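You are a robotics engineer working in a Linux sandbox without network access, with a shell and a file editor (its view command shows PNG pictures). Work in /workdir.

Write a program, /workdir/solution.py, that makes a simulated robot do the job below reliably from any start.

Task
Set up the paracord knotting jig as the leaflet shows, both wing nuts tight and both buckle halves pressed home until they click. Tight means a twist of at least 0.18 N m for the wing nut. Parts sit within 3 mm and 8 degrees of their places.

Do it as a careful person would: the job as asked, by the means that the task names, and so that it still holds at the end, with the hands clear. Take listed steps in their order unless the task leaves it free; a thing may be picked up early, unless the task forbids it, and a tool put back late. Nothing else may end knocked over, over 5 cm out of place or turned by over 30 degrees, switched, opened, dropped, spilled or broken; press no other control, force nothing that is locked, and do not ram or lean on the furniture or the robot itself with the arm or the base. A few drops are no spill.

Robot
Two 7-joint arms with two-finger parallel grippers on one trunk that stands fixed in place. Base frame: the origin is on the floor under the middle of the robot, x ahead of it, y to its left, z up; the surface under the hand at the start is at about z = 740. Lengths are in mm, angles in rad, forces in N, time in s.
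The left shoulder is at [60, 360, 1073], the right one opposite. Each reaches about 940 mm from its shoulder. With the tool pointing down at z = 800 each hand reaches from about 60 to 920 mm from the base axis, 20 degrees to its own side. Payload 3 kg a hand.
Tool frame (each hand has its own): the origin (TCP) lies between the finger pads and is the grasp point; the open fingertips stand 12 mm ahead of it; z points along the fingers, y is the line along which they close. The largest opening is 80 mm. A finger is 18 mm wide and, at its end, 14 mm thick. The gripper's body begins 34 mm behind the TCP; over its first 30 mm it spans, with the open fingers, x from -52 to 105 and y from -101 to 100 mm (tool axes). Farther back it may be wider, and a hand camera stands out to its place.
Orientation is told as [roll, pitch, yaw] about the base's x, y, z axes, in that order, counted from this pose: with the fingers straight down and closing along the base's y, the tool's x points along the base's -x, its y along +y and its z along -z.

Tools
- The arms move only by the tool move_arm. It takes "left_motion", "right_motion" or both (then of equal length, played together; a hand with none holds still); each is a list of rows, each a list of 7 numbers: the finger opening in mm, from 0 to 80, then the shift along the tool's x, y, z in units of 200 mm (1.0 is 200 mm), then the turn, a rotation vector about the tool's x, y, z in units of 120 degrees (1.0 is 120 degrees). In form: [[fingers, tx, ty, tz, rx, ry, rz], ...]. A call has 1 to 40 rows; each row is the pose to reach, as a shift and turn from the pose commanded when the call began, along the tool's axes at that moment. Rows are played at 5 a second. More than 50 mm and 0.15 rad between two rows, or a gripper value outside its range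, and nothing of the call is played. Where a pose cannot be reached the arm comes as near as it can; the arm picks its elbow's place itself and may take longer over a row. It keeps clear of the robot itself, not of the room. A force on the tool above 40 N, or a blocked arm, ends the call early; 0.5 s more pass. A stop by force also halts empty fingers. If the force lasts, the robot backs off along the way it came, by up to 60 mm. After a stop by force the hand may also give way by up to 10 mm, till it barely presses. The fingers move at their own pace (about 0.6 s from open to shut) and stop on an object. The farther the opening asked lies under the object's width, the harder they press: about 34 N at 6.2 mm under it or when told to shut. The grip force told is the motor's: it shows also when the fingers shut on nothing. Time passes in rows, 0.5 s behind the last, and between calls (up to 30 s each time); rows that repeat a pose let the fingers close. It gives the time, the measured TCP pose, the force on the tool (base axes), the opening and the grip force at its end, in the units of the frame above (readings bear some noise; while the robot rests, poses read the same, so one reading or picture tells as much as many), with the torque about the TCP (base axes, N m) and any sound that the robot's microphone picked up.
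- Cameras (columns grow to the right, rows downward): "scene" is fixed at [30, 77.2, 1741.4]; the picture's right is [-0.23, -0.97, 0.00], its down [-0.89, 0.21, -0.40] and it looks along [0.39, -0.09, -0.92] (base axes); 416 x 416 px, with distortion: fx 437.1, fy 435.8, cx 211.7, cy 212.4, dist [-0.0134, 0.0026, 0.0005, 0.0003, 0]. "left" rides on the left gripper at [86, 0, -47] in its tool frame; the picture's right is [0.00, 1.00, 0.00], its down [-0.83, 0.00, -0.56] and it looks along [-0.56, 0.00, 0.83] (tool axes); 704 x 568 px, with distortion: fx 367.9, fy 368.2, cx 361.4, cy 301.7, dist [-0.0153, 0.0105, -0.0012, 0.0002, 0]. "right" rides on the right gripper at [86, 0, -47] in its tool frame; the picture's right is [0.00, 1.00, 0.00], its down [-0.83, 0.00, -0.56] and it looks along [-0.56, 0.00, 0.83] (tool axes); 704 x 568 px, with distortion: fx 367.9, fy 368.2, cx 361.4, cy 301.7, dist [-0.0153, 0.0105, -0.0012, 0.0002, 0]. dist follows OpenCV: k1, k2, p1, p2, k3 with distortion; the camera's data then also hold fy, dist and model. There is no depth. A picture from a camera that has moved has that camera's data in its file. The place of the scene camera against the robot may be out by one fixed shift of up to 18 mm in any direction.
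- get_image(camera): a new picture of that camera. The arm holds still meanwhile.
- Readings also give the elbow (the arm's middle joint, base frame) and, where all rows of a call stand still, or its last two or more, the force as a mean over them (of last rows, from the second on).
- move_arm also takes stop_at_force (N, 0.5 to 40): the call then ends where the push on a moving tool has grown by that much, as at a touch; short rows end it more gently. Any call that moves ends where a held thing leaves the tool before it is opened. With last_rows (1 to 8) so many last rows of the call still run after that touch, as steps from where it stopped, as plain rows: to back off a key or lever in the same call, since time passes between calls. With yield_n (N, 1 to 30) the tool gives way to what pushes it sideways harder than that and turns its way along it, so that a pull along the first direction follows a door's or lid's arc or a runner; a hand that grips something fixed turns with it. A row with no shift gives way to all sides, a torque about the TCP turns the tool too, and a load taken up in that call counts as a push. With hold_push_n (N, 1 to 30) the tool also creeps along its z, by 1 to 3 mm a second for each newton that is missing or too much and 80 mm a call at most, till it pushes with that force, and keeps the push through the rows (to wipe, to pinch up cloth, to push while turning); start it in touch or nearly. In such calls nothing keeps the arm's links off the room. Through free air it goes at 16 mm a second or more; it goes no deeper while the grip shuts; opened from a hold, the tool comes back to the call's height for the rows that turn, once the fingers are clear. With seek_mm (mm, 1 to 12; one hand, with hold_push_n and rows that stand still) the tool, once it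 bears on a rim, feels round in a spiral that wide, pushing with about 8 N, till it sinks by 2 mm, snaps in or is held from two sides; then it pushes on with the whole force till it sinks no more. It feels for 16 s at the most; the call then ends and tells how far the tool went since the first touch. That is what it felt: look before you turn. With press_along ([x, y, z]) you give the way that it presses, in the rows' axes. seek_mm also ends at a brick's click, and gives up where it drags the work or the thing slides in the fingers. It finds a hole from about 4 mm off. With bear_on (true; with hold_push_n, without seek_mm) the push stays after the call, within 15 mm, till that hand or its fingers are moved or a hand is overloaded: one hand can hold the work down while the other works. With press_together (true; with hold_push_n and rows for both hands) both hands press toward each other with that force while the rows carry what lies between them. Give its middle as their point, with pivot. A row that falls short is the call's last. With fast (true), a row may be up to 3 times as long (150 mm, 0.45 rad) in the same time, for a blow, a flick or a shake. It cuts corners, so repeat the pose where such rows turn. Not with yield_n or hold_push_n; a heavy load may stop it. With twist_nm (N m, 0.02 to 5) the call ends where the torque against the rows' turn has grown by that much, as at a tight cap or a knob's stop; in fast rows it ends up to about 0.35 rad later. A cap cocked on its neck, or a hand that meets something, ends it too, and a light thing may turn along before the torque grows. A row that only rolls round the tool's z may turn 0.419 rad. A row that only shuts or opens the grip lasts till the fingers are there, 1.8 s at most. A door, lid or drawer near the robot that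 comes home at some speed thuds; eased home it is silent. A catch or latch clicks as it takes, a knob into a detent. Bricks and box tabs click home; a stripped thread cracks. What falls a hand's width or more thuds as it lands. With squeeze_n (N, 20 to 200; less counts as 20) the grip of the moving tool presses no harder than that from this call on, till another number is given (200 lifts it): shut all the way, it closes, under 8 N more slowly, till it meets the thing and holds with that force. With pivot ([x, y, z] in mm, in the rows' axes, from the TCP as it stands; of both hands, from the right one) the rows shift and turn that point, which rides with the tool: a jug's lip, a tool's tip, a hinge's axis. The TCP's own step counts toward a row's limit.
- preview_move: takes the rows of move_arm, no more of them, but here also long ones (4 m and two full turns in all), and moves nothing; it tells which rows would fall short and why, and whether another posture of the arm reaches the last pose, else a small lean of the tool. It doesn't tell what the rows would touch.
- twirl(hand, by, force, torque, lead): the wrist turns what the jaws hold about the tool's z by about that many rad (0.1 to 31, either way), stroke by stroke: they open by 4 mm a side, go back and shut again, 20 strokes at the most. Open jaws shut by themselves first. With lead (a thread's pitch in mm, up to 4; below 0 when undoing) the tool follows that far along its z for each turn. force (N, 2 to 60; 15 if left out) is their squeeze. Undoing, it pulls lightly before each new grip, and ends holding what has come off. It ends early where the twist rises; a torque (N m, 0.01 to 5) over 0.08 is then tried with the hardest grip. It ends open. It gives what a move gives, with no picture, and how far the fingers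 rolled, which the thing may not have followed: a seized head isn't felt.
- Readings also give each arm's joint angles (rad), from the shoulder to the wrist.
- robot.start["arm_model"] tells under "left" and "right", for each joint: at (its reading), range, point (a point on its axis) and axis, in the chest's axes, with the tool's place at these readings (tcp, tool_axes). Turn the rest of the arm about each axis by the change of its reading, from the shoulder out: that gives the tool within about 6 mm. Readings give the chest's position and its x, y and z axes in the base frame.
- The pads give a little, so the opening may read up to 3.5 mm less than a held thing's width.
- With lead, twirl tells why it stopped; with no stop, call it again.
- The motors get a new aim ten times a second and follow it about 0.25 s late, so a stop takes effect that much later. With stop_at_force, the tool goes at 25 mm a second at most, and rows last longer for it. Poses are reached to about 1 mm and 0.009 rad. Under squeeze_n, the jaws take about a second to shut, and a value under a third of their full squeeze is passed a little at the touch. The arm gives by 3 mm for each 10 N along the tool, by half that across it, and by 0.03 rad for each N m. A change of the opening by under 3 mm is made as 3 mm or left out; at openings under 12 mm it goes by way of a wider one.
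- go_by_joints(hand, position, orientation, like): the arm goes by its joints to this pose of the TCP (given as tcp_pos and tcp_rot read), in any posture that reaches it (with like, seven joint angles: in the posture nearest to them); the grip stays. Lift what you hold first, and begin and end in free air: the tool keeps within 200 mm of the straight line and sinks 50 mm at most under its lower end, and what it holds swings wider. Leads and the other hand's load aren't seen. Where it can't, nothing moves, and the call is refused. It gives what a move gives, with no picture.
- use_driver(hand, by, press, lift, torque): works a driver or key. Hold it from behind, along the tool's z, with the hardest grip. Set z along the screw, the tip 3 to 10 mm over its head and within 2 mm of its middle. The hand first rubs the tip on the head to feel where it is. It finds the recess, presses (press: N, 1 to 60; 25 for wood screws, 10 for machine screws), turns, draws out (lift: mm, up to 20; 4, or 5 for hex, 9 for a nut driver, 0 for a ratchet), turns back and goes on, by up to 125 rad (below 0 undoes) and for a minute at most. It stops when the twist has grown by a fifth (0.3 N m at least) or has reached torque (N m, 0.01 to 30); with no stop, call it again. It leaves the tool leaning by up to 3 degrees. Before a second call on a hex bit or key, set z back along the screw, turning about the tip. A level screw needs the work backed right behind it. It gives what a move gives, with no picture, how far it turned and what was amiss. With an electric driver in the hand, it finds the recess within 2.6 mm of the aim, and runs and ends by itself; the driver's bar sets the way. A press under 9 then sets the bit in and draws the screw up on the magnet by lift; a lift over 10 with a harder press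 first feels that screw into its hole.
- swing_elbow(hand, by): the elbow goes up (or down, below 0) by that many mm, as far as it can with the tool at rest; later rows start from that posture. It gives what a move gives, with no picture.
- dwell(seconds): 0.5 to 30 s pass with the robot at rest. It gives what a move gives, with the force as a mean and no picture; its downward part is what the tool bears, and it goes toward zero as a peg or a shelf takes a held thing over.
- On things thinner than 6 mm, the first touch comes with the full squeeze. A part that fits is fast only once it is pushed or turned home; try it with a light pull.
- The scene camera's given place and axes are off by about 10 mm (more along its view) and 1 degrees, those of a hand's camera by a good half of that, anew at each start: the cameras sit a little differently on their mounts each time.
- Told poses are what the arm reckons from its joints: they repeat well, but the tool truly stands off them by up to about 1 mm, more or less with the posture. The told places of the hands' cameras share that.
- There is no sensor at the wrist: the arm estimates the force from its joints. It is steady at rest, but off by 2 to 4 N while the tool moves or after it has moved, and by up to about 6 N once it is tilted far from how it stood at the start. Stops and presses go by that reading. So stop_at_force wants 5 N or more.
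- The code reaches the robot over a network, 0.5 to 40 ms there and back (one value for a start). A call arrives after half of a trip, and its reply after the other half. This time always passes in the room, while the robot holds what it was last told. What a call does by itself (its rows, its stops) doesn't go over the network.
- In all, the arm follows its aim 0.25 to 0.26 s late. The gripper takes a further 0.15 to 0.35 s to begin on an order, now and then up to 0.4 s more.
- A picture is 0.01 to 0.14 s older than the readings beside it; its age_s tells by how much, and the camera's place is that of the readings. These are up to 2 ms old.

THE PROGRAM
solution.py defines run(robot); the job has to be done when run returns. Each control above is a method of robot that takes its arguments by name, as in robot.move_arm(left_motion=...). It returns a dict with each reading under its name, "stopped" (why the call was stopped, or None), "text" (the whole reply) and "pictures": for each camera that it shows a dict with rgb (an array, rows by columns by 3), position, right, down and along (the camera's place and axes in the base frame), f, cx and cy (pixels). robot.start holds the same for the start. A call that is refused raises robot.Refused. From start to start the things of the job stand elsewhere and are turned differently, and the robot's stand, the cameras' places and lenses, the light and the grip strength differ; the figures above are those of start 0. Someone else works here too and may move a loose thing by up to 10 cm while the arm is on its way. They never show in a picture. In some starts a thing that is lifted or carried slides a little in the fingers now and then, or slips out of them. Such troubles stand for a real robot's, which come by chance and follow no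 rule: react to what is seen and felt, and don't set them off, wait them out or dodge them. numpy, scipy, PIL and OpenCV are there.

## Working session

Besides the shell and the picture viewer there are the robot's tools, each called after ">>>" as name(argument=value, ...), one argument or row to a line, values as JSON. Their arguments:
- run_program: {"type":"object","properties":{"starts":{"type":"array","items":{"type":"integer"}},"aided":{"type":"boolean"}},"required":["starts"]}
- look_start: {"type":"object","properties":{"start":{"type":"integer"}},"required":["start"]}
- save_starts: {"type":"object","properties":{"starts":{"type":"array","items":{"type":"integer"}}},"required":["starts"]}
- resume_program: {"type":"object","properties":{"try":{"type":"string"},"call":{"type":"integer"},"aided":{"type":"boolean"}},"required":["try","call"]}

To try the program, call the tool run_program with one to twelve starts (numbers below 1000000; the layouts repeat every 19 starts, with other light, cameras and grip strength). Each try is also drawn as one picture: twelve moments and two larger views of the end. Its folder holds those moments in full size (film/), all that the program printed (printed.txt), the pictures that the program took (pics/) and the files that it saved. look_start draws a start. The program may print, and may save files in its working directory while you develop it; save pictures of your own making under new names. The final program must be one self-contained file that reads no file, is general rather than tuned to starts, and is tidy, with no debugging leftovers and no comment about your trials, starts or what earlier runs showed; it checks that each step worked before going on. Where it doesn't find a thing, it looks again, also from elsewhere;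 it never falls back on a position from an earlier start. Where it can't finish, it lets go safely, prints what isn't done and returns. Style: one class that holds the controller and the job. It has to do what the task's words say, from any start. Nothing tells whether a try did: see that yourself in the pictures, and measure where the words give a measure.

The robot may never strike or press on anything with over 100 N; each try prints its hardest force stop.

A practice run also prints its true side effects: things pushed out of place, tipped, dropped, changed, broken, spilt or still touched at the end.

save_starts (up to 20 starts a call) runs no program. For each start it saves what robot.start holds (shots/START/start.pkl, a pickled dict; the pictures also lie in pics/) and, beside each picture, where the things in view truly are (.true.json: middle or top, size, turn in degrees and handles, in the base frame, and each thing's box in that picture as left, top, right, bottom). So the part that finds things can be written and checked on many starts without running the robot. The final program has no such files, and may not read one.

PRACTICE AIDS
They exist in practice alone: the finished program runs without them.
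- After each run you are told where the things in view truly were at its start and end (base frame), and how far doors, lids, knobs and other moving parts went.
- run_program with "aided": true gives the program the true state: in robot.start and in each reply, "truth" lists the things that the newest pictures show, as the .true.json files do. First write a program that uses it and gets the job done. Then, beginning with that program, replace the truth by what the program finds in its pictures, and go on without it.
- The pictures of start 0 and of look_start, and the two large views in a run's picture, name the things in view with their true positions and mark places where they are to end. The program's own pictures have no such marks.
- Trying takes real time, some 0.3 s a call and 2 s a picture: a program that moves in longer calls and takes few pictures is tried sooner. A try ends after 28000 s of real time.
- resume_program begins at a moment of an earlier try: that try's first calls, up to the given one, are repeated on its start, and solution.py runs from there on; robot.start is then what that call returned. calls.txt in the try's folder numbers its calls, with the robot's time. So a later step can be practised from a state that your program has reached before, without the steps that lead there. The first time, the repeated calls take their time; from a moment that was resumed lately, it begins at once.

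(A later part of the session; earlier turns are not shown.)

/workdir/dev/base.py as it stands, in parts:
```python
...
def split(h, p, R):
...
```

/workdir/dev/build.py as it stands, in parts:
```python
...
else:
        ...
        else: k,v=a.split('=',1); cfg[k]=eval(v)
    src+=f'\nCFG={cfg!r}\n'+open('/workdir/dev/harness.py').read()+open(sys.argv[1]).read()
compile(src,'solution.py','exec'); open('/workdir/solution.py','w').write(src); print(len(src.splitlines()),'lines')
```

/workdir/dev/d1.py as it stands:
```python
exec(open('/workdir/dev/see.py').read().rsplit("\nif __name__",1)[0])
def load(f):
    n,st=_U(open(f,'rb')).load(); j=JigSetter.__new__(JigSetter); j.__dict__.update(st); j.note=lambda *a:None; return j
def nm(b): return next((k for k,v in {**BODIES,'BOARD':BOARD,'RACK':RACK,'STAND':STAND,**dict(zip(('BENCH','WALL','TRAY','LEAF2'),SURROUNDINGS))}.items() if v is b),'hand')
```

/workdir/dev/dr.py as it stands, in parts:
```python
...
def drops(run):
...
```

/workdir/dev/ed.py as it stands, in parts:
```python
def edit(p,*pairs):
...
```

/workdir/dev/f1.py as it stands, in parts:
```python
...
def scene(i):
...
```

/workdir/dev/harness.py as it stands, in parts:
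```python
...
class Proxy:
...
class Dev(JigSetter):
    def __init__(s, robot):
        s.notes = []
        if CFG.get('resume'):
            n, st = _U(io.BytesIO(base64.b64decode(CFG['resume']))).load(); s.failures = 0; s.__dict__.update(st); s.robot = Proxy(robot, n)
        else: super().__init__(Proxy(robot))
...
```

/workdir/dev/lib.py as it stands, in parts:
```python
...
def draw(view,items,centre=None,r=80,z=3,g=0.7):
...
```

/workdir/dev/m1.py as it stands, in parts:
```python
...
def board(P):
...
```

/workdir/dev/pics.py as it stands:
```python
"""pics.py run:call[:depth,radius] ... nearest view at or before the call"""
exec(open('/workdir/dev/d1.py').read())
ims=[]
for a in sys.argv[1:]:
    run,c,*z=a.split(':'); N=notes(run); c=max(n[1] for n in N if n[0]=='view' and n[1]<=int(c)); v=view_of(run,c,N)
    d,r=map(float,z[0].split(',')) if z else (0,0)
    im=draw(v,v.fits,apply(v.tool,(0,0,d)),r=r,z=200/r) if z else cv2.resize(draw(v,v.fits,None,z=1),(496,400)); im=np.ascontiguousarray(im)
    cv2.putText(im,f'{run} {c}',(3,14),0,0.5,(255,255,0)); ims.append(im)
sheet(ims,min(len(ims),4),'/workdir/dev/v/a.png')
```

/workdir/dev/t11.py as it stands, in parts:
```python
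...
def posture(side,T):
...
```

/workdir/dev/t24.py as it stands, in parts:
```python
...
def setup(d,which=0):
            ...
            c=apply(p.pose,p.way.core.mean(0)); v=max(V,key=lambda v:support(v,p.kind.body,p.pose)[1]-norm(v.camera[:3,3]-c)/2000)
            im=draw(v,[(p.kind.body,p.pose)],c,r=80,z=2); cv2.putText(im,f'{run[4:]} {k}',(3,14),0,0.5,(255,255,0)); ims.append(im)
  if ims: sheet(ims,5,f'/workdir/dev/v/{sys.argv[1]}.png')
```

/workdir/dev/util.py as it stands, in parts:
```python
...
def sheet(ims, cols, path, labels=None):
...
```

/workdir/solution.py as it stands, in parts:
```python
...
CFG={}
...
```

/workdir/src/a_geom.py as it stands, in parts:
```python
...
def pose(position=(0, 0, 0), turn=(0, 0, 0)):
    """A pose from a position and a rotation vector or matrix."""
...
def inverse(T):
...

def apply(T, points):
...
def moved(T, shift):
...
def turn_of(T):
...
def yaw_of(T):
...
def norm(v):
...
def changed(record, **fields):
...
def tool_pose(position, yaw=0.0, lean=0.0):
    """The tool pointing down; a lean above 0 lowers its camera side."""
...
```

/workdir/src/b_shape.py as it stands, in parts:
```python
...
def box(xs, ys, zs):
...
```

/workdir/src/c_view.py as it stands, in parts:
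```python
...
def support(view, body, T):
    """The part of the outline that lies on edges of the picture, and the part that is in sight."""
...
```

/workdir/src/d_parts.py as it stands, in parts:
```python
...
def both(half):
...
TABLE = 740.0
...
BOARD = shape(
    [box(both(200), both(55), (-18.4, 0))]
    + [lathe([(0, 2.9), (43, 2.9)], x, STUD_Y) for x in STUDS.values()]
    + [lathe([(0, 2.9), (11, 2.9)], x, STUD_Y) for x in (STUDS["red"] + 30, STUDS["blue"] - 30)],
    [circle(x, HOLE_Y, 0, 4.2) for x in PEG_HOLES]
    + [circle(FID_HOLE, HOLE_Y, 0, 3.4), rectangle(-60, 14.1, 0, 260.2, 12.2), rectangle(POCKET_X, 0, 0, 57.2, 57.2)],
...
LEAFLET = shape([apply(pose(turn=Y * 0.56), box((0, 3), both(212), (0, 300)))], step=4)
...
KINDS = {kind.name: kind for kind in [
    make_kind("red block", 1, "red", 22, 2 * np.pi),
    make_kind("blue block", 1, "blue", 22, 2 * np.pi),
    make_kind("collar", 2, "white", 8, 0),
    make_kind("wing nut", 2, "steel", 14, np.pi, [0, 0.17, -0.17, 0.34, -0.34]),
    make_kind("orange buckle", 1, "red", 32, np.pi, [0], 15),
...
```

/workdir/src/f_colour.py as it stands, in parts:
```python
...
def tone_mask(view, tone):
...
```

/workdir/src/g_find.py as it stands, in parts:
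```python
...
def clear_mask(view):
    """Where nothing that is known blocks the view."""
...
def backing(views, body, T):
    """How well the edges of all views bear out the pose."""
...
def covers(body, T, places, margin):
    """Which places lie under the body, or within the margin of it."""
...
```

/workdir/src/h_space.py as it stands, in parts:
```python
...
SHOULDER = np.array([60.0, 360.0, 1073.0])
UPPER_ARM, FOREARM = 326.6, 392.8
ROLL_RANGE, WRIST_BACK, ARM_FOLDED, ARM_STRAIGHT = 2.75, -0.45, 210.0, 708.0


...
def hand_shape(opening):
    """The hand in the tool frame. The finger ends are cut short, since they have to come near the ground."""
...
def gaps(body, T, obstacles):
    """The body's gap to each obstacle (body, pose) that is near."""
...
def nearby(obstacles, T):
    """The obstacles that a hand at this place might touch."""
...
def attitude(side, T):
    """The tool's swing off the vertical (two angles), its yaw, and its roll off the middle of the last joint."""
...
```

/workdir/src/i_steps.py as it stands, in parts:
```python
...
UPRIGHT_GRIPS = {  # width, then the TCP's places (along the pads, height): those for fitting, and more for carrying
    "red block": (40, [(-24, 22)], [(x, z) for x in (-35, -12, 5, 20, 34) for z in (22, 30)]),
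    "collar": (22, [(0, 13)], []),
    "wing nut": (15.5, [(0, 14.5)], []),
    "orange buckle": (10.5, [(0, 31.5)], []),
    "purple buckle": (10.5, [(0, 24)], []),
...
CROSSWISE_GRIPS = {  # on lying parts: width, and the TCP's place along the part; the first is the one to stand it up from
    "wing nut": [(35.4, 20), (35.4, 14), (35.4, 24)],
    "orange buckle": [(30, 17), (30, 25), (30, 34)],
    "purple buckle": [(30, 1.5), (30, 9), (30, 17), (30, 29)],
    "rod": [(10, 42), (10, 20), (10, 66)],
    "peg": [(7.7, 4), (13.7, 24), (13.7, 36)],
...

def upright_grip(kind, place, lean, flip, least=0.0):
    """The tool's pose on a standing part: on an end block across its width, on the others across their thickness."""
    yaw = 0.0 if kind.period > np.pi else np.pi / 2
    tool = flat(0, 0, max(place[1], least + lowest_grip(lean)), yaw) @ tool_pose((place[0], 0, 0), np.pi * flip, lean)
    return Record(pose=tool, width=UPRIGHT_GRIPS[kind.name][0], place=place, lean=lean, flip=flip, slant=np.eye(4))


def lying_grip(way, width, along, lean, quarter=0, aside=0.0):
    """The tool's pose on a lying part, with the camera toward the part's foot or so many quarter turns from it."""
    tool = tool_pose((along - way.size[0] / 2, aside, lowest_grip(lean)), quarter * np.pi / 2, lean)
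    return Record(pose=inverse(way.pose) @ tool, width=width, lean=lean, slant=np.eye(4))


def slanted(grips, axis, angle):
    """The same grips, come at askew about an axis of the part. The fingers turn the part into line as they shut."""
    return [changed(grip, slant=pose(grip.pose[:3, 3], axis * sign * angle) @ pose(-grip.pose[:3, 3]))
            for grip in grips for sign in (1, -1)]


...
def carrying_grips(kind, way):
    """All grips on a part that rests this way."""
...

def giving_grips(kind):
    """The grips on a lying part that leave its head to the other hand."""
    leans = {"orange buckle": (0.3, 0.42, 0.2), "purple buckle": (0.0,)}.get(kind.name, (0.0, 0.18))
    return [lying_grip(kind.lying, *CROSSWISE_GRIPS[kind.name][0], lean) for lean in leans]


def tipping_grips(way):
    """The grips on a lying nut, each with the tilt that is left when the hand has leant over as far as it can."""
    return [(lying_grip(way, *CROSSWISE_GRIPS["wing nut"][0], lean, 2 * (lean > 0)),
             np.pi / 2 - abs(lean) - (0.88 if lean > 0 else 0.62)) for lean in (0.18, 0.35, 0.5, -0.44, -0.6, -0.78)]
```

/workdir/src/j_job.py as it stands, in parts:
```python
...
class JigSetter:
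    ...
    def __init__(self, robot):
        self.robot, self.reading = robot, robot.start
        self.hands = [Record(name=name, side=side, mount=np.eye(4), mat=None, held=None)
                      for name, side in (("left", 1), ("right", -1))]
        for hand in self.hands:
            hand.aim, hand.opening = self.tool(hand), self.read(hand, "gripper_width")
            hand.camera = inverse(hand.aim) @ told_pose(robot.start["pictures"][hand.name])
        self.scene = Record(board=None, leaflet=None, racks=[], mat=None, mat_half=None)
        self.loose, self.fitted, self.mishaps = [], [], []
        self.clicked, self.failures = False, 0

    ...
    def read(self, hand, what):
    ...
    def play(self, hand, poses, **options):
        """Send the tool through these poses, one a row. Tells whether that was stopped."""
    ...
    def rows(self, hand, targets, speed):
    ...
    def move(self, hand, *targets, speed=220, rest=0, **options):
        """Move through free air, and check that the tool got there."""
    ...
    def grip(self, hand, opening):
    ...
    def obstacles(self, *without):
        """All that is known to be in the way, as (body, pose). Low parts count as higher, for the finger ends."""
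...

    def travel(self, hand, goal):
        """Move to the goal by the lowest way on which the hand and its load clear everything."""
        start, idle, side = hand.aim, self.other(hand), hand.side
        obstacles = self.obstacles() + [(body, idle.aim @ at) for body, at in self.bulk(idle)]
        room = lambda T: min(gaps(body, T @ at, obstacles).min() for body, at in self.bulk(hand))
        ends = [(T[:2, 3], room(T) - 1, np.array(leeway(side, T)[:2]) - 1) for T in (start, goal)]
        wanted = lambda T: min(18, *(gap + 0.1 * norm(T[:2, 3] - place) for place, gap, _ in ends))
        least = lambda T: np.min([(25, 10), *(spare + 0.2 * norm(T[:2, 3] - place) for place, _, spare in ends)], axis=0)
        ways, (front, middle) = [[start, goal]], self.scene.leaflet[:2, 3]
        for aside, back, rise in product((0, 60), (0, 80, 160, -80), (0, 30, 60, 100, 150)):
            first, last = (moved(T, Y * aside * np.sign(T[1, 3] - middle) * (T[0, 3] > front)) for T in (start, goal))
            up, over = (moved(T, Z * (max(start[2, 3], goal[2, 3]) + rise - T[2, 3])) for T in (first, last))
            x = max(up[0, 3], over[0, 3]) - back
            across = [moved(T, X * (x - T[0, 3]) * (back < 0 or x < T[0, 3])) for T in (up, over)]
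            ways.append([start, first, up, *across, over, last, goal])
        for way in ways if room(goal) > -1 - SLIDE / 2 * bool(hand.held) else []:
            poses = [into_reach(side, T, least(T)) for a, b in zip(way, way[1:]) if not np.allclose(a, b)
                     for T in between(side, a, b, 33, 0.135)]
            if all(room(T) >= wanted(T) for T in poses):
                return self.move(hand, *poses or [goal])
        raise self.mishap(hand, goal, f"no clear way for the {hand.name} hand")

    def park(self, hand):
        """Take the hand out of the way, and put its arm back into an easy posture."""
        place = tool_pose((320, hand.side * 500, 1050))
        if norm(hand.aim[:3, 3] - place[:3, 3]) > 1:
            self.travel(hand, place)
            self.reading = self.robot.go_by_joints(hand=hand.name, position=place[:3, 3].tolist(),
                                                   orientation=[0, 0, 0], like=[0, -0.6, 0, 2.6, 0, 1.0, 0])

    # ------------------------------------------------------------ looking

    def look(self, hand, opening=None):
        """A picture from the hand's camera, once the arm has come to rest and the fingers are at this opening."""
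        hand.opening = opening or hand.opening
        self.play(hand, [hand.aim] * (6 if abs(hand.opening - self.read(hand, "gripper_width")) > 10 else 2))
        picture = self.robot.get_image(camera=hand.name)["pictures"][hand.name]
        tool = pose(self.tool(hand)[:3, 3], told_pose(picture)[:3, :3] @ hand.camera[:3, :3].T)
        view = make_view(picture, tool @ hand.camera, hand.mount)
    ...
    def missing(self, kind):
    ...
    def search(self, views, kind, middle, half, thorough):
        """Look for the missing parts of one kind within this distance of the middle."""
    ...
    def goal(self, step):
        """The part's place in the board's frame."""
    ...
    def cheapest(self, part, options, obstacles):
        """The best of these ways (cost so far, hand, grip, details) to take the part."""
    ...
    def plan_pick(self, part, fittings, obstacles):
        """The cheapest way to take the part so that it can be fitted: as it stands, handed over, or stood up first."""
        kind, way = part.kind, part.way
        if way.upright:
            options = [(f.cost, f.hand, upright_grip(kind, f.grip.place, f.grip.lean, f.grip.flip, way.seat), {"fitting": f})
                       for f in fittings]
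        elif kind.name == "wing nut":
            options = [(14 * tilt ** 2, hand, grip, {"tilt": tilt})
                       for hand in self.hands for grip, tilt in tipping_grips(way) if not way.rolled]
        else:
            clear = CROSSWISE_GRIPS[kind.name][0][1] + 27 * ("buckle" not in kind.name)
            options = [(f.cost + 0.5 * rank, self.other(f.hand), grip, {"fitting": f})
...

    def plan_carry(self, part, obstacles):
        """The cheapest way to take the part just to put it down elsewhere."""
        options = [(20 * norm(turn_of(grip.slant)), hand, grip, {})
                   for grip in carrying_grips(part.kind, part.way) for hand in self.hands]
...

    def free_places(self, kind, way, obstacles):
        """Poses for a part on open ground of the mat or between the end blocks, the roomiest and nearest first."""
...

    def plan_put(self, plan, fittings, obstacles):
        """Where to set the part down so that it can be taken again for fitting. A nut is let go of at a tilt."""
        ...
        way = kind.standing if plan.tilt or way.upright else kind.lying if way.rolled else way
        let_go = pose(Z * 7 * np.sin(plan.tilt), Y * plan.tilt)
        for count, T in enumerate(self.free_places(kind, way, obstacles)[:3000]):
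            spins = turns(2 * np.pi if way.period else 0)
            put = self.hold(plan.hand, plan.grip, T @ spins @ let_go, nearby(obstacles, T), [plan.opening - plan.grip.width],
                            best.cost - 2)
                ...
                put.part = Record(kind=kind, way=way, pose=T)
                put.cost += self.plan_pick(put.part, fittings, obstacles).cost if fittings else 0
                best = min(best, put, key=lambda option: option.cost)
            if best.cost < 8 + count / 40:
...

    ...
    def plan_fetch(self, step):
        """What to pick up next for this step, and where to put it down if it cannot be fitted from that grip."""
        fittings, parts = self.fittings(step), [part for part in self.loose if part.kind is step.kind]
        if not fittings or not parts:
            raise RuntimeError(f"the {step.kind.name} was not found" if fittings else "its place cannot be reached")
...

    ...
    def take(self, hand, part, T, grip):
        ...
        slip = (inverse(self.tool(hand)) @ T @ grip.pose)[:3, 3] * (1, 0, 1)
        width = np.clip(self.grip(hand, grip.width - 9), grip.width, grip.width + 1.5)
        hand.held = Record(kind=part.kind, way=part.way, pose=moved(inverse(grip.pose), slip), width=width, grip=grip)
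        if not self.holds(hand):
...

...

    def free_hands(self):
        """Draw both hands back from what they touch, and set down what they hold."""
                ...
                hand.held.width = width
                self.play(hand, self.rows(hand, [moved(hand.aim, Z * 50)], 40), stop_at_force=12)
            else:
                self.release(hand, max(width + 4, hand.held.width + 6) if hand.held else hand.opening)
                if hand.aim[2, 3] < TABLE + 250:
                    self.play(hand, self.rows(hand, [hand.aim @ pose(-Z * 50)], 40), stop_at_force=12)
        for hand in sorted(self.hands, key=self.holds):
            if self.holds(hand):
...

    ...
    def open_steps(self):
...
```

```bash
cd /workdir; for r in runs/03[2-7]*; do awk -v r=${r#runs/} '/== [45] wing/{if(s)print r": "s; s=""} /== 6/{if(s)print r": "s; s=""} /plan wing nut/{match($0,/7[4-6][0-9]\.\]/); z=substr($0,RSTART,3); match($0,/lean -?[0-9.]+/); s=s" "z"/"substr($0,RSTART+5,RLENGTH-5)} /confirm.*False/{if(s)s=s" ROLLED"} /^Trouble/{if(s)s=s" T"} END{if(s)print r": "s}' $r/log.txt; done | awk 'NF>3' | cut -c1-120 | head -40
```

```text
032_start0:  748/0.18 748/0.50 ROLLED 740/0.00
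032_start2:  748/0.50 748/0.50 740/0.00
032_start4:  747/0.18 ROLLED 740/0.00 T
032_start4:  747/0.00 747/0.18 ROLLED 747/0.00 747/-0.78 ROLLED 740/0.00
032_start5:  747/0.00 747/0.50 ROLLED 740/0.00
032_start7:  747/0.35 ROLLED 740/0.00
033_start10:  748/0.50 ROLLED 741/0.00
033_start16:  747/0.00 747/0.35 ROLLED 747/0.00 747/0.35 ROLLED 740/0.00
033_start6:  747/0.50 740/0.00 T
033_start6:  747/0.35 747/0.35 740/0.00
033_start8:  747/0.00 747/-0.60 ROLLED 747/0.00 747/0.50 ROLLED 740/0.00
035_start19:  748/0.18 748/0.50 ROLLED 740/0.00
035_start30:  747/-0.18 747/0.50 ROLLED 747/-0.18 T
035_start30:  747/0.00 ROLLED 747/0.50 747/0.18 740/0.00 740/0.00
035_start31:  747/0.18 747/0.35 ROLLED 747/0.00 747/0.35 740/0.00
035_start33:  747/0.00 747/0.50 ROLLED 747/0.00 747/0.50 ROLLED 740/0.00
036_start22:  748/0.18 748/0.35 ROLLED 748/0.00 748/0.35 ROLLED 740/0.00
036_start33:  748/0.00 748/0.35 ROLLED 748/0.00 T
036_start36:  748/-0.70 748/0.50 ROLLED 748/0.50 741/0.00 748/0.50 741/0.00
036_start36:  748/0.00 ROLLED T
037_start41:  749/-0.44 741/0.00 T
037_start51:  747/0.00 747/0.18 ROLLED 740/0.00
037_start51:  747/-0.52 747/0.35 ROLLED T
037_start55:  747/0.00 ROLLED 747/0.35 ROLLED 747/0.00 747/0.35 ROLLED T
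037_start55:  747/0.00 ROLLED 747/0.35 ROLLED T
037_start56:  748/0.50 740/0.00 T T T T T T T T
```

```bash
cd /workdir; cat dev/ed.py; cat dev/dr.py; cp -r src /tmp/src_bak1; cat > /tmp/e1.py <<'E'
exec(open('/workdir/dev/ed.py').read())
edit('j_job',
('''    def travel(self, hand, goal):
        """Move to the goal by the lowest way on which the hand and its load clear everything."""
''','''    def way_to(self, hand, goal):
        """The lowest way to the goal on which the hand and its load clear everything."""
'''),
('''                return self.move(hand, *poses or [goal])
''','''                return poses or [goal]
'''),
(('''    def park(self, hand):''','''    # ------------------------------------------------------------ looking'''),
'''    def travel(self, hand, goal):
        """Move to the goal. An arm that winds itself up on the way is unwound, if the hand is high enough."""
        poses = self.way_to(hand, goal)
        try:
            self.move(hand, *poses)
        except RuntimeError:
            if "out of reach" not in self.reading["text"] or hand.aim[2, 3] < TABLE + 180 - 15 * self.failures:
                raise
            self.unwind(hand)
            self.move(hand, *self.way_to(hand, goal))

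    def unwind(self, hand):
        """Go by the joints to the parking place, into an easy posture."""
        self.reading = self.robot.go_by_joints(hand=hand.name, position=hand.home[:3, 3].tolist(),
                                               orientation=[0, 0, 0], like=EASY_POSTURE)
        hand.aim = hand.home

    def park(self, hand):
        if norm(hand.aim[:3, 3] - hand.home[:3, 3]) > 1:
            self.travel(hand, hand.home)
            self.unwind(hand)

'''),
('''Record(name=name, side=side, mount=np.eye(4), mat=None, held=None)
''','''Record(name=name, side=side, home=tool_pose(PARKING * (1, side, 1)), mount=np.eye(4), mat=None, held=None)
'''),
('''                self.play(hand, self.rows(hand, [moved(hand.aim, Z * 50)], 40), stop_at_force=12)
            else:''','''                self.draw_back(hand, moved(hand.aim, Z * 50))
            else:'''),
('''                    self.play(hand, self.rows(hand, [hand.aim @ pose(-Z * 50)], 40), stop_at_force=12)
''','''                    self.draw_back(hand, hand.aim @ pose(-Z * 50))
'''),
('''    def free_hands(self):''','''    def draw_back(self, hand, target):
        """Move gently toward the target, as far as that goes."""
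        with suppress(RuntimeError):
            self.play(hand, self.rows(hand, [target], 40), stop_at_force=12)

    def free_hands(self):'''),
)
edit('h_space',('''UPPER_ARM, FOREARM = 326.6, 392.8
''','''UPPER_ARM, FOREARM = 326.6, 392.8
PARKING, EASY_POSTURE = np.array([320.0, 500.0, 1050.0]), [0, -0.6, 0, 2.6, 0, 1.0, 0]
'''))
E
python /tmp/e1.py; grep -n "def park" -A8 src/j_job.py
```

```text
def edit(p,*pairs):
    p='/workdir/src/'+p+'.py' if '/' not in p else p
    s=open(p).read()
    for a,b in pairs:
        if isinstance(a,tuple): a=s[s.index(a[0]):s.index(a[1],s.index(a[0]))] if a[1] else s[s.index(a[0]):]
        assert s.count(a)==1,(s.count(a),a)
        s=s.replace(a,b)
    open(p,'w').write(s)
"""list drops: dr.py run..."""
exec(open('/workdir/dev/d1.py').read())
TN={'red block':'red end block','blue block':'blue end block','collar':'nylon collar','rod':'knotting rod','peg':'cord peg','ball':'core ball','spacer':'rod spacer','rod block':'rod block','fid':'lacing fid'}
def drops(run):
    N=notes(run); VN={n[1]:n for n in N if n[0]=='view'}; out=[]; last=None
    for s in [n for n in N if n[0]=='stock' and n[6]]:
        if last is not None and np.allclose(s[6][1],last): out[-1].stocks.append(s); continue
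        last=s[6][1]; kind=s[6][0]
        prev=[c for c in VN if c<s[2][0]][-1]; old=[x for c in [c for c in VN if c<s[2][0]][-3:] for x in VN[c][7] or [] if x['name']==TN.get(kind)]
        new=[x for c in s[2] for x in VN[c][7] or [] if x['name']==TN.get(kind) and not any(norm(np.array(x['centre'])-o['centre'])<2 for o in old)]
        out.append(Record(run=run,N=N,kind=kind,at=last,stocks=[s],true=new[0] if new else None))
    return out
if __name__=='__main__':
  for run in sys.argv[1:]:
    L=open(glob.glob(f'/workdir/runs/{run}*/log.txt')[0]).read().splitlines()
    I=[i for i,l in enumerate(L) if 'DROP' in l]
    for k,d in enumerate(drops(run)):
        seg=L[I[k]+2:]; end=next((i for i,l in enumerate(seg) if ' shows ' in l or 'SKIP' in l or 'strokes' in l or 'unload' in l),len(seg)-1); tr=[l[9:60] for l in seg[:end] if l.startswith('Trouble')]
        t=d.true; print(run[4:],k,d.stocks[0][1],d.kind,d.at.round(),t and (t['centre'],t['yaw'],t.get('tilt')),'SKIP' if 'SKIP' in seg[end] else 'ok',tr[:1] or '')
139:    def park(self, hand):
140-        if norm(hand.aim[:3, 3] - hand.home[:3, 3]) > 1:
141-            self.travel(hand, hand.home)
142-            self.unwind(hand)
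143-
144-    # ------------------------------------------------------------ looking
145-
146-    def look(self, hand, opening=None):
147-        """A picture from the hand's camera, once the arm has come to rest and the fingers are at this opening."""
```

```bash
cd /workdir; cat > /tmp/e2.py <<'E'
exec(open('/workdir/dev/ed.py').read())
edit('i_steps',
('''def upright_grip(kind, place, lean, flip, least=0.0):''','''def make_grip(tool, width, lean, **more):
    """The tool's pose on a part. The fingers have to open wider than width, and meet the part at narrowest or before."""
    return Record(**{**dict(pose=tool, width=width, narrowest=width, lean=lean, slant=np.eye(4), cost=0.0), **more})


def upright_grip(kind, place, lean, flip, least=0.0):'''),
('''    return Record(pose=tool, width=UPRIGHT_GRIPS[kind.name][0], place=place, lean=lean, flip=flip, slant=np.eye(4))
''','''    return make_grip(tool, UPRIGHT_GRIPS[kind.name][0], lean, place=place, flip=flip)
'''),
('''    return Record(pose=inverse(way.pose) @ tool, width=width, lean=lean, slant=np.eye(4))
''','''    return make_grip(inverse(way.pose) @ tool, width, lean)
'''),
('''    return [changed(grip, slant=pose(grip.pose[:3, 3], axis * sign * angle) @ pose(-grip.pose[:3, 3]))
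''','''    return [changed(grip, slant=pose(grip.pose[:3, 3], axis * sign * angle) @ pose(-grip.pose[:3, 3]), cost=20 * angle)
'''),
('''def giving_grips(kind):''','''def rough_grips(part):
    """Grips from all sides, for a part that lies awkwardly. It turns as it will when the fingers shut."""
    points, grips = apply(part.pose, part.kind.body.points), []
    middle = apply(part.pose, part.way.core.mean(0))
    axis = np.linalg.svd(points - middle, full_matrices=False)[2][0]
    spots = [along for along in np.arange(-3, 4) * 14.0 if abs(along) < np.ptp(points @ axis) / 2 - 4]
    yaws = np.arange(0, part.way.period or 0.1, np.pi / 12)
    for along, yaw, lean, tilt in product(spots, yaws, (0, 0.35, -0.35, -0.7), (0, 0.2, -0.2, 0.4, -0.4)):
        tool = tool_pose(middle + along * axis, yaw, lean) @ pose(turn=X * tilt)
        local = apply(inverse(tool), points)
        local = local[abs(local[:, 0]) < 8]
        if len(local) == 0 or np.ptp(local[:, 1]) > 66:
            continue
        width, across = np.ptp(local[:, 1]), (local[:, 1].min() + local[:, 1].max()) / 2
        ends = apply(tool, box(both(9), across + np.array(both(width / 2 + 17)), [12.4]))
        for lift in (1.2, 7.0):
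            depth = (apply(tool, local)[:, 2].min() + lift - ends[:, 2].min()) / tool[2, 2]
            reached = local[local[:, 2] < depth + 11, 1]
            if len(reached) and np.ptp(reached) > 0.98 * width:
                cost = 6 + width / 6 + 8 * abs(tilt) + abs(along) / 12 + lift / 3
                grips.append(make_grip(inverse(part.pose) @ tool @ pose((0, across, depth)), width, lean, narrowest=5.0, cost=cost))
    return sorted(grips, key=lambda grip: grip.cost)


def giving_grips(kind):'''))
edit('j_job',
(('''        options = [(20 * norm(turn_of(grip.slant))''','''    def free_places'''),
'''        best = lambda grips: self.cheapest(part, [(grip.cost, hand, grip, {}) for grip in grips for hand in self.hands], obstacles)
        plan = best(carrying_grips(part.kind, part.way))
        return plan if plan.cost < 16 else min(plan, best(rough_grips(part)), key=lambda option: option.cost)

'''),
('''        width = np.clip(self.grip(hand, grip.width - 9), grip.width, grip.width + 1.5)
''','''        width = np.clip(self.grip(hand, grip.narrowest - 9), grip.narrowest, grip.width + 1.5)
'''),
('''        fittings, parts = self.fittings(step), [part for part in self.loose if part.kind is step.kind]
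''','''        parts = [part for part in self.loose if part.kind is step.kind]
        on_board = [part for part in parts if covers(BOARD, self.scene.board, apply(part.pose, part.way.core), 0).any()][:1]
        fittings, parts = self.fittings(step, *on_board), on_board or parts
'''))
E
python /tmp/e2.py; export OMP_NUM_THREADS=1 OPENBLAS_NUM_THREADS=1; cat > dev/t25.py <<'E'
"""t25.py run:ck ... plan from a checkpoint"""
exec(open('/workdir/dev/d1.py').read())
for a in sys.argv[1:]:
    run,ck=a.split(':'); j=load(f'/workdir/runs/{run}/ck{ck}.pkl'); t=time.time(); j.mishaps=[]
    try:
        p=j.plan_fetch(j.open_steps()[0]); T=p.part.pose@p.turn@p.grip.pose
        print(a,p.part.kind.name,p.part.pose[:3,3].round(),p.hand.name,'cost',round(p.cost,1),'w',round(p.grip.width,1),p.grip.narrowest,'open',round(p.opening),'tool',T[:3,3].round(),attitude(p.hand.side,T)[0].round(2),'fit' if p.fitting else ('put',p.put.pose[:3,3].round(),round(p.put.cost,1)),round(time.time()-t))
    except RuntimeError as e: print(a,e,round(time.time()-t))
E
ls runs/035_start33/ck* | tail -12 | xargs -n1 basename | tr '\n' ' '; grep -n "stock\|Trouble" runs/035_start33/log.txt | tail -8 | cut -c1-150; python dev/t25.py 037_start51:356
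```

```text
ck753.pkl ck784.pkl ck805.pkl ck817.pkl ck842.pkl ck867.pkl ck89.pkl ck892.pkl ck917.pkl ck942.pkl ck967.pkl ck992.pkl 202: 917 1851.7 stock [544.  -5.] 2 fid80 MISSING []
204:Trouble: the fid cannot be reached
206: 942 1896.1 stock [544.  -5.] 2 fid73 MISSING []
208:Trouble: the fid cannot be reached
210: 967 1938.5 stock [544.  -5.] 2 fid79 MISSING []
212:Trouble: the fid cannot be reached
214: 992 1980.0 stock [544.  -5.] 2 fid79 MISSING []
216:Trouble: the fid cannot be reached
037_start51:356 there is no place to put the wing nut down 5
```

```bash
cd /workdir; export OMP_NUM_THREADS=1 OPENBLAS_NUM_THREADS=1; cat > /tmp/e3.py <<'E'
exec(open('/workdir/dev/ed.py').read())
edit('j_job',
('''        let_go = pose(Z * 7 * np.sin(plan.tilt), Y * plan.tilt)
''','''        let_go = pose(Z * 7 * np.sin(plan.tilt), Y * plan.tilt)
        if plan.grip.narrowest < plan.grip.width:
            let_go = inverse(way.pose) @ plan.part.way.pose
'''))
E
python /tmp/e3.py; python dev/t25.py 037_start51:356 035_start33:842 035_start33:917
```

```text
037_start51:356 wing nut [388. -51. 747.] left cost 14.0 w 33.8 5.0 open 54 tool [379. -54. 753.] [-0.   -0.   -0.26] ('put', array([409., -35., 747.]), np.float64(8.2)) 2
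035_start33:842 the fid was not found 2
035_start33:917 the fid cannot be reached 6
```

```bash
cd /workdir; export OMP_NUM_THREADS=1 OPENBLAS_NUM_THREADS=1; cat > /tmp/e3.py <<'E'
exec(open('/workdir/dev/ed.py').read())
edit('i_steps',
(('''    return [(lying_grip(way, *CROSSWISE_GRIPS["wing nut"][0], lean, 2 * (lean > 0)),''',None),
'''    if way.rolled:  # the fingers have to reach the wing that rests on the ground
        grip = lying_grip(way, 34.5, 17, 0.18, 2)
        return [(changed(grip, pose=grip.pose @ pose(Z * 0.8), cost=3.0), np.pi / 2 - 0.18 - 0.88)]
    return [(lying_grip(way, *CROSSWISE_GRIPS["wing nut"][0], lean, 2 * (lean > 0)),
             np.pi / 2 - abs(lean) - (0.88 if lean > 0 else 0.62)) for lean in (0.18, 0.35, 0.5, -0.44, -0.6, -0.78)]


'''))
edit('j_job',
('''            options = [(14 * tilt ** 2, hand, grip, {"tilt": tilt})
                       for hand in self.hands for grip, tilt in tipping_grips(way) if not way.rolled]
''','''            options = [(grip.cost + 14 * tilt ** 2, hand, grip, {"tilt": tilt})
                       for hand in self.hands for grip, tilt in tipping_grips(way)]
'''))
E
python /tmp/e3.py; tail -c 300 src/i_steps.py; python dev/t25.py 037_start51:356 037_start51:325; cat dev/x7.py; grep -n "^ *32[3-6]\|^ *35[4-7]" runs/037_start51/calls.txt | head
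```

```text
   return [(changed(grip, pose=grip.pose @ pose(Z * 0.8), cost=3.0), np.pi / 2 - 0.18 - 0.88)]
    return [(lying_grip(way, *CROSSWISE_GRIPS["wing nut"][0], lean, 2 * (lean > 0)),
             np.pi / 2 - abs(lean) - (0.88 if lean > 0 else 0.62)) for lean in (0.18, 0.35, 0.5, -0.44, -0.6, -0.78)]


037_start51:356 wing nut [388. -51. 747.] left cost 10.6 w 34.5 34.5 open 54 tool [372. -53. 754.] [ 0.02 -0.18  0.12] ('put', array([339., 125., 743.]), np.float64(7.9)) 1
037_start51:325 wing nut [388. -51. 747.] left cost 10.5 w 34.5 34.5 open 54 tool [372. -53. 754.] [ 0.02 -0.18  0.09] ('put', array([379., -55., 743.]), np.float64(10.5)) 1


class Drop(Dev):
    countdown = None
    def take(s, hand, part, T, grip):
        super().take(hand, part, T, grip)
        if not s.failures and not s.dropped and s.countdown is None and part.kind.name in CFG.get('kinds', KINDS): s.countdown = int(s.rng.integers(5, 27))
    def do_step(s, step):
        s.countdown = None; s.dropped = s.failures > 0
        if s.failures >= CFG.get('patience', 2) and not s.retry:
            s.say('SKIP', step.kind.name); s.loose = other_than(s.loose, *[p for p in s.loose if p.kind is step.kind and norm(p.pose[:2,3]-s.scene.board[:2,3])<210][:1])
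            s.fitted.append(Record(kind=step.kind, pose=pose((0, 0, -500)), step=step, done=True)); return
        s.retry = False
        super().do_step(step)
    def recover(s):
        super().recover(); s.retry = s.failures <= CFG.get('patience', 2)
    def take_stock(s, views):
        s.notes.append(('stock', views[-1].call, [v.call for v in views], s.scene.board, [(p.step, p.pose) for p in s.fitted], s.failures, getattr(s, 'last_drop', None))); super().take_stock(views)
    def inspect(s): pass
    def play(s, hand, poses, **o):
        if hand.held and s.countdown is not None and not o.get('hold_push_n') and not s.other(hand).held:
            if len(poses) > s.countdown:
                k = s.countdown; s.countdown = None; s.dropped = True; part = hand.held
                batch = poses[:k + 3][:40]; w = min(part.width + 10, 80)
                rows = [[max(hand.opening, 0) if i < k else w, *D[:3, 3] / 200, *turn_of(D) / np.radians(120)] for i, D in enumerate(inverse(hand.aim) @ batch)]
                s.reading = s.robot.move_arm(**{f"{hand.name}_motion": np.array(rows).tolist()}, **o); hand.aim = s.tool(hand); hand.opening = w
                s.last_drop = (part.kind.name, hand.aim[:3, 3]); s.say('DROP', part.kind.name, hand.aim[:3, 3].round()); super().play(hand, [hand.aim] * 2)
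                raise RuntimeError('dropped on purpose')
            s.countdown -= len(poses)
        return super().play(hand, poses, **o)


def run(robot):
    job = Drop(robot); job.retry = False; job.rng = np.random.default_rng(int(abs(robot.start['left_tcp_pos'][0]) * 10) + CFG.get('seed', 0))
    import contextlib
    with open('log.txt', 'w') as f, contextlib.redirect_stdout(f):
        try: job.failures = CFG.get('recover', job.failures); job.run()
        except Exception: print('CRASH', traceback.format_exc()[-700:])
    job.save()
    L = open('log.txt').read().splitlines()
    print('\n'.join(L if CFG.get('verbose') else [l[:130] for l in L if l.startswith('CRASH') or 'SKIP' in l or 'leant' in l][:9] + [f'{job.robot.n} calls {job.robot.t} s, drops {sum("DROP" in l for l in L)}']))
323:323 640.2 s move_arm
324:324 641.2 s move_arm
325:325 641.2 s get_image
326:326 671.9 s move_arm
354:354 711.0 s move_arm
355:355 711.9 s move_arm
356:356 711.9 s get_image
357:357 742.7 s move_arm
```

```bash
cd /workdir; cat > dev/x8.py <<'E'

def experiment(j):
    """resume; stop after CFG['steps'] more steps"""
    j.failures = CFG.get('recover', 0); n = len(j.open_steps()) - CFG.get('steps', 1); do = j.do_step
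    def step(s):
        if len(j.open_steps()) <= n: raise StopIteration
        do(s)
    j.do_step = step
    with suppress(StopIteration): j.run()
E
python dev/build.py dev/x8.py runs/037_start51/ck356.pkl verbose=1
```

```text
1903 lines
```

>>> resume_program(
  try="037_start51",
  call=356,
)

```text
start 51: the program ran to its end; ended at 712 s after 0 calls; force stops 0; side effects: none; picture: runs/038_start51/film.png
truly, at the start (base frame, mm): jig board middle [510.0, -25.0, 772.0], turned -90.0 degrees; red end block middle [333.0, 110.0, 763.0], turned -111.0 degrees; nylon collar middle [636.0, 296.0, 744.0], turned 112.0 degrees; blue end block middle [310.0, -176.0, 764.0], turned -104.0 degrees; nylon collar middle [399.0, 39.0, 744.0], turned 154.0 degrees; rod block middle [313.0, 4.0, 758.0], turned -104.0 degrees; knotting rod middle [510.0, 299.0, 792.0], turned -90.0 degrees; cord peg middle [315.0, 184.0, 760.0], turned -1.0 degrees; knotting rod middle [510.0, 251.0, 792.0], turned -90.0 degrees; cord peg middle [269.0, 257.0, 760.0], turned 83.0 degrees; knotting rod middle [460.0, 299.0, 792.0], turned -90.0 degrees; cord peg middle [407.0, 89.0, 760.0], turned -38.0 degrees; knotting rod middle [460.0, 251.0, 792.0], turned -90.0 degrees; cord peg middle [672.0, 222.0, 760.0], turned -77.0 degrees; core ball middle [269.0, -326.0, 754.0], turned 108.0 degrees; rod spacer middle [386.0, -191.0, 745.0], turned -3.0 degrees
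truly, at the end (base frame, mm): jig board middle [509.0, -25.0, 772.0], turned -90.0 degrees; red end block middle [487.0, 122.0, 783.0], turned -90.0 degrees; nylon collar middle [487.0, 150.0, 790.0], turned 98.0 degrees; blue end block middle [488.0, -71.0, 784.0], turned 90.0 degrees; nylon collar middle [488.0, -98.0, 790.0], turned 80.0 degrees; rod block middle [313.0, 4.0, 758.0], turned -104.0 degrees; knotting rod middle [510.0, 299.0, 792.0], turned -90.0 degrees; cord peg middle [315.0, 184.0, 760.0], turned -1.0 degrees; knotting rod middle [510.0, 251.0, 792.0], turned -90.0 degrees; knotting rod middle [460.0, 299.0, 792.0], turned -90.0 degrees; cord peg middle [407.0, 89.0, 760.0], turned -38.0 degrees; knotting rod middle [460.0, 251.0, 792.0], turned -90.0 degrees; cord peg middle [672.0, 222.0, 760.0], turned -77.0 degrees; core ball middle [269.0, -326.0, 754.0], turned 108.0 degrees; rod spacer middle [386.0, -191.0, 745.0], turned -3.0 degrees; lacing fid middle [500.0, -288.0, 784.0], turned -95.0 degrees
CRASH f.do_step(self.open_steps()[0])
    ~~~~~~~~~~~~^^^^^^^^^^^^^^^^^^^^^^
  File "solution.py", line 1901, in step
    do(s)
    ~~^^^
  File "solution.py", line 1875, in do_step
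    s.checkpoint(); s.say('==', [t is step for t in STEPS].index(True), step.kind.name); s.last_shows = None; super().do_step(step)
    ~~~~~~~~~~~~^^
  File "solution.py", line 1851, in checkpoint
    b = io.BytesIO(); _P(b).dump((s.robot.n, {k: v for k, v in s.__dict__.items() if k not in ('robot', 'notes', 'last_shows')}))
                      ~~~~~~~~~~^^^^^^^^^^^^^^^^^^^^^^^^^^^^^^^^^^^^^^^^^^^^^^^^^^^^^^^^^^^^^^^^^^^^^^^^^^^^^^^^^^^^^^^^^^^^^^^^^
AttributeError: Can't get local object 'experiment.<locals>.step'
```

```bash
cd /workdir; python - <<'E'
s=open('dev/harness.py').read()
s=s.replace("if k not in ('robot', 'notes', 'last_shows')","if k not in ('robot', 'notes', 'last_shows', 'do_step')")
s=s.replace("s.__dict__.update(st); s.robot = Proxy(robot, n)","s.__dict__.update(st); s.robot = Proxy(robot, n); [setattr(h, 'home', tool_pose(PARKING * (1, h.side, 1))) for h in s.hands]")
open('dev/harness.py','w').write(s)
E
python dev/build.py dev/x8.py runs/037_start51/ck356.pkl verbose=1
```

```text
1903 lines
```

>>> resume_program(
  try="037_start51",
  call=356,
)

```text
start 51: the program ran to its end; ended at 966 s after 105 calls; force stops 0; side effects: none; picture: runs/039_start51/film.png
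truly, at the start (base frame, mm): jig board middle [510.0, -25.0, 772.0], turned -90.0 degrees; red end block middle [333.0, 110.0, 763.0], turned -111.0 degrees; nylon collar middle [636.0, 296.0, 744.0], turned 112.0 degrees; blue end block middle [310.0, -176.0, 764.0], turned -104.0 degrees; nylon collar middle [399.0, 39.0, 744.0], turned 154.0 degrees; rod block middle [313.0, 4.0, 758.0], turned -104.0 degrees; knotting rod middle [510.0, 299.0, 792.0], turned -90.0 degrees; cord peg middle [315.0, 184.0, 760.0], turned -1.0 degrees; knotting rod middle [510.0, 251.0, 792.0], turned -90.0 degrees; cord peg middle [269.0, 257.0, 760.0], turned 83.0 degrees; knotting rod middle [460.0, 299.0, 792.0], turned -90.0 degrees; cord peg middle [407.0, 89.0, 760.0], turned -38.0 degrees; knotting rod middle [460.0, 251.0, 792.0], turned -90.0 degrees; cord peg middle [672.0, 222.0, 760.0], turned -77.0 degrees; core ball middle [269.0, -326.0, 754.0], turned 108.0 degrees; rod spacer middle [386.0, -191.0, 745.0], turned -3.0 degrees
truly, at the end (base frame, mm): jig board middle [509.0, -26.0, 772.0], turned -90.0 degrees; red end block middle [487.0, 121.0, 783.0], turned -89.0 degrees; nylon collar middle [487.0, 148.0, 790.0], turned 98.0 degrees; blue end block middle [488.0, -72.0, 784.0], turned 90.0 degrees; nylon collar middle [488.0, -99.0, 790.0], turned 80.0 degrees; rod block middle [313.0, 4.0, 758.0], turned -104.0 degrees; knotting rod middle [510.0, 299.0, 792.0], turned -90.0 degrees; cord peg middle [315.0, 184.0, 760.0], turned -1.0 degrees; knotting rod middle [510.0, 251.0, 792.0], turned -90.0 degrees; cord peg middle [269.0, 257.0, 760.0], turned 83.0 degrees; knotting rod middle [460.0, 299.0, 792.0], turned -90.0 degrees; cord peg middle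 [407.0, 89.0, 760.0], turned -38.0 degrees; knotting rod middle [460.0, 251.0, 792.0], turned -90.0 degrees; cord peg middle [672.0, 222.0, 760.0], turned -77.0 degrees; core ball middle [269.0, -326.0, 754.0], turned 108.0 degrees; rod spacer middle [386.0, -191.0, 745.0], turned -3.0 degrees
 356    0.0 == 5 wing nut
 356    0.0 plan wing nut [388. -51. 747.] left cost 10.58 lean 0.18 yaw 0.12
 361  722.3 confirm 0.46 [1.65 0.33] True
 371  743.4 plan wing nut [339. 125. 740.] right cost 2.84 lean 0.00 yaw 2.62
 384  766.1 load 0.58 [ 2.22 -0.05 -2.07] [-0.  -0.1  0.4] -3.0
 386  770.3 mouth True 6.11
 386  770.3 lower 6.11 [-0.29  0.06 -6.11]
   [456 move_arm] stopped in row 10 (right hand): the torque grew by the amount asked
   [457 move_arm] stopped in row 5 (right hand): the torque grew by the amount asked
 457  963.0 twist True 0.39
 458  964.4 strokes 11
```

```bash
cd /workdir; export OMP_NUM_THREADS=1 OPENBLAS_NUM_THREADS=1; cat > /tmp/e3.py <<'E'
exec(open('/workdir/dev/ed.py').read())
edit('j_job',
('''                put.cost += self.plan_pick(put.part, fittings, obstacles).cost if fittings else 0
''','''                put.cost += self.next_cost(put.part, fittings, obstacles) if fittings else 0
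'''),
('''    def plan_put(self, plan, fittings, obstacles):''','''    def next_cost(self, part, fittings, obstacles):
        """What it will cost to take the part again. A lying nut may have rolled onto a wing by then."""
        cost, way = self.plan_pick(part, fittings, obstacles).cost, part.kind.rests[-1]
        if way.rolled and not part.way.upright and cost < np.inf:
            rolled = changed(part, way=way, pose=part.pose @ inverse(part.way.pose) @ way.pose)
            cost += 0.3 * (min(self.plan_pick(rolled, fittings, obstacles).cost, 30) - cost)
        return cost

    def plan_put(self, plan, fittings, obstacles):'''))
E
python /tmp/e3.py; python - <<'E'
exec(open('/workdir/dev/d1.py').read())
j=load('/workdir/runs/035_start33/ck917.pkl')
p=j.loose[0]; B=j.scene.board; print(B[:3,3],yaw_of(B), apply(inverse(B)@p.pose,[(0,0,0),(0,0,80)]).round(), j.scene.leaflet[:3,3])
ob=nearby(j.obstacles(p),p.pose)+[(p.kind.body,p.pose)]
R=[]
for g in rough_grips(p):
    T=p.pose@g.pose
    G=sorted((round(float(gaps(hand_shape(round(g.width+5)),T,[o]).min()),1),nm(o[0])) for o in ob)
    R.append((G[0][0],round(g.cost,1),attitude(1,T)[0].round(2),round(g.width,1),G[:3]))
print(len(R))
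for r in sorted(R,key=lambda r:-r[0])[:6]: print(r)
E
python dev/pics.py 035_start33:917 035_start33:906
```

```text
[543.53  -4.84 759.95] 1.556996966853008 [[ 63.  37.   3.]
 [-13.  13.   3.]] [645.96   8.94 740.  ]
104
(-2.8, np.float64(18.1), array([ 0., -0.,  0.]), np.float64(63.1), [(-2.8, 'purple buckle'), (0.7, 'fid'), (0.8, 'spacer')])
(-3.7, np.float64(18.1), array([ 0.  , -0.  , -3.14]), np.float64(63.1), [(-3.7, 'purple buckle'), (0.7, 'fid'), (0.8, 'spacer')])
(-5.7, np.float64(17.4), array([ 0., -0.,  0.]), np.float64(52.2), [(-5.7, 'purple buckle'), (-0.6, 'wing nut'), (0.8, 'fid')])
(-5.7, np.float64(17.4), array([ 0.  , -0.  , -3.14]), np.float64(52.2), [(-5.7, 'purple buckle'), (-0.6, 'wing nut'), (0.8, 'fid')])
(-6.5, np.float64(9.3), array([ 0.  , -0.  ,  1.57]), np.float64(10.4), [(-6.5, 'wing nut'), (-2.7, 'purple buckle'), (2.3, 'fid')])
(-6.7, np.float64(19.5), array([ 0.  , -0.  ,  0.52]), np.float64(64.7), [(-6.7, 'purple buckle'), (0.8, 'fid'), (5.1, 'blue block')])
```

View /workdir/dev/v/a.png

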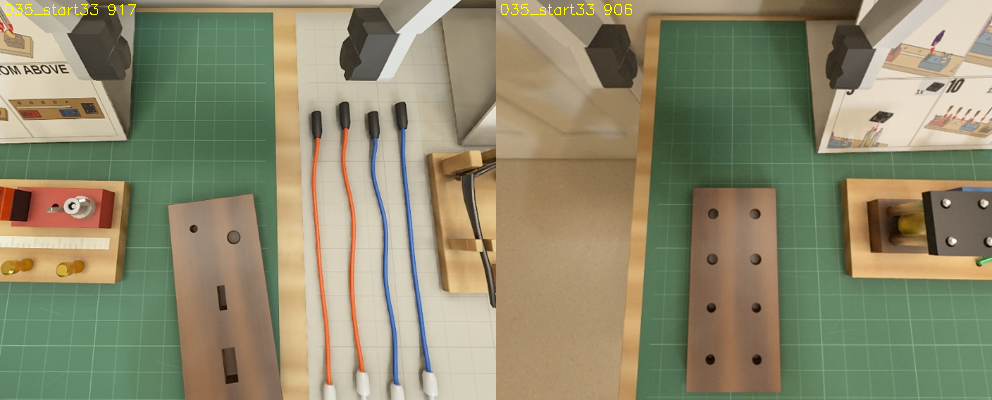

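```bash
cd /workdir; export OMP_NUM_THREADS=1 OPENBLAS_NUM_THREADS=1; cat > dev/t26.py <<'E'
"""t26.py run:k ... : stray seeds and fits for the dropped kind"""
exec(open('/workdir/dev/t24.py').read().split("\nif __name__")[0])
D={}; ims=[]
_ff=fit_freely; LOG=[]
def fit_freely(views,kind,way,seed):
    t=time.time(); f=_ff(views,kind,way,seed); LOG.append((seed,f,views,time.time()-t)); return f
for a in sys.argv[1:]:
    run,ks=a.split(':'); run='036_start'+run if len(run)<4 else run
    for k in eval(f'[{ks}]'):
        d=D.setdefault(run,drops(run))[k]; j,V=setup(d); LOG.clear(); kind=KINDS[d.kind]
        for v in V: v.blockers.append((LEAFLET,j.scene.leaflet))
        j.search(V,kind,j.scene.board[:2,3],(330,520),True)
        print(run[4:],k,d.kind,d.true and (d.true['centre'],d.true.get('tilt')),'missing',j.missing(kind))
        for seed,f,views,t in LOG:
            c=apply(f.pose,f.way.core.mean(0)); print('  ',seed.round(),'->',c.round(),'U' if f.way.upright else 'L','tilt %.0f score %.2f back %.2f t %.1f'%(np.degrees(np.arccos((f.pose@inverse(f.way.pose))[2,2])),f.score,backing(views,f.way.body,f.pose),t))
        p=np.array(d.true['centre'],float) if d.true else d.at
        if LOG:
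            seed,f,views,t=min(LOG,key=lambda l:norm(l[0][:2]-p[:2])-l[1].score); c=seed
            for v in sorted(views,key=lambda v:-support(v,kind.body,f.pose)[1]+norm(v.camera[:3,3]-c)/2000)[:2]:
                im=draw(v,[(kind.body,f.pose)],c,r=80,z=1.5); cv2.putText(im,f'{run[4:]} {k}',(3,14),0,0.5,(255,255,0)); ims.append(im)
                w=changed(v,image=v.image*(0.3+0.7*(tone_mask(v,kind.tone)*clear_mask(v))[...,None])); ims.append(draw(w,[],c,r=80,z=1.5))
sheet(ims,4,'/workdir/dev/v/a.png')
E
python dev/t26.py 20:1,7 22:1,6
```

```text
start20 1 blue block ([426.0, 83.0, 771.0], 9) missing 1
   [425.  83. 768.] -> [429.  84. 751.] U tilt 23 score 0.19 back 0.19 t 0.8
   [449.  65. 768.] -> [424.  81. 760.] U tilt 30 score 0.18 back 0.18 t 0.9
   [399. 105. 744.] -> [433.  75. 753.] U tilt 77 score 0.12 back 0.11 t 0.7
   [429. 113. 762.] -> [429.  84. 752.] U tilt 24 score 0.19 back 0.19 t 0.8
   [449.  35. 744.] -> [425.  84. 757.] U tilt 38 score 0.18 back 0.18 t 1.0
start20 7 rod block ([512.0, -13.0, 777.0], 21) missing 1
   [ 376. -204.  762.] -> [ 407. -208.  757.] U tilt 33 score 0.08 back 0.08 t 0.6
   [ 348. -222.  744.] -> [ 396. -209.  750.] U tilt 47 score 0.19 back 0.19 t 0.6
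   [ 402. -188.  762.] -> [ 407. -205.  754.] U tilt 47 score 0.06 back 0.06 t 0.6
   [482.  22. 798.] -> [489.  37. 769.] U tilt 35 score 0.12 back 0.12 t 0.6
   [ 430. -176.  774.] -> [ 407. -207.  754.] U tilt 41 score 0.05 back 0.05 t 0.7
start22 1 blue block ([587.0, -116.0, 813.0], 13) missing 1
   [ 592. -133.  798.] -> [ 590. -127.  792.] U tilt 2 score 0.21 back 0.20 t 0.8
   [ 580. -105.  816.] -> [ 592. -119.  788.] U tilt 37 score 0.20 back 0.20 t 0.7
   [ 616. -151.  756.] -> [ 592. -129.  773.] U tilt 10 score 0.22 back 0.23 t 0.8
   [ 610. -109.  780.] -> [ 597. -110.  770.] U tilt 40 score 0.19 back 0.18 t 0.7
   [ 574. -157.  810.] -> [ 593. -127.  792.] U tilt 14 score 0.22 back 0.22 t 0.6
start22 6 rod block ([610.0, -223.0, 771.0], 15) missing 1
   [ 557. -342.  756.] -> [ 558. -371.  767.] U tilt 42 score 0.13 back 0.13 t 0.6
   [ 661. -440.  744.] -> [ 696. -466.  708.] U tilt 44 score 0.11 back 0.11 t 0.4
   [ 661. -392.  756.] -> [ 658. -418.  746.] U tilt 44 score 0.11 back 0.11 t 0.4
   [465. 198. 744.] -> [478. 213. 711.] U tilt 7 score 0.14 back 0.14 t 0.6
   [ 633. -376.  756.] -> [ 644. -412.  758.] U tilt 36 score 0.09 back 0.09 t 0.5
```

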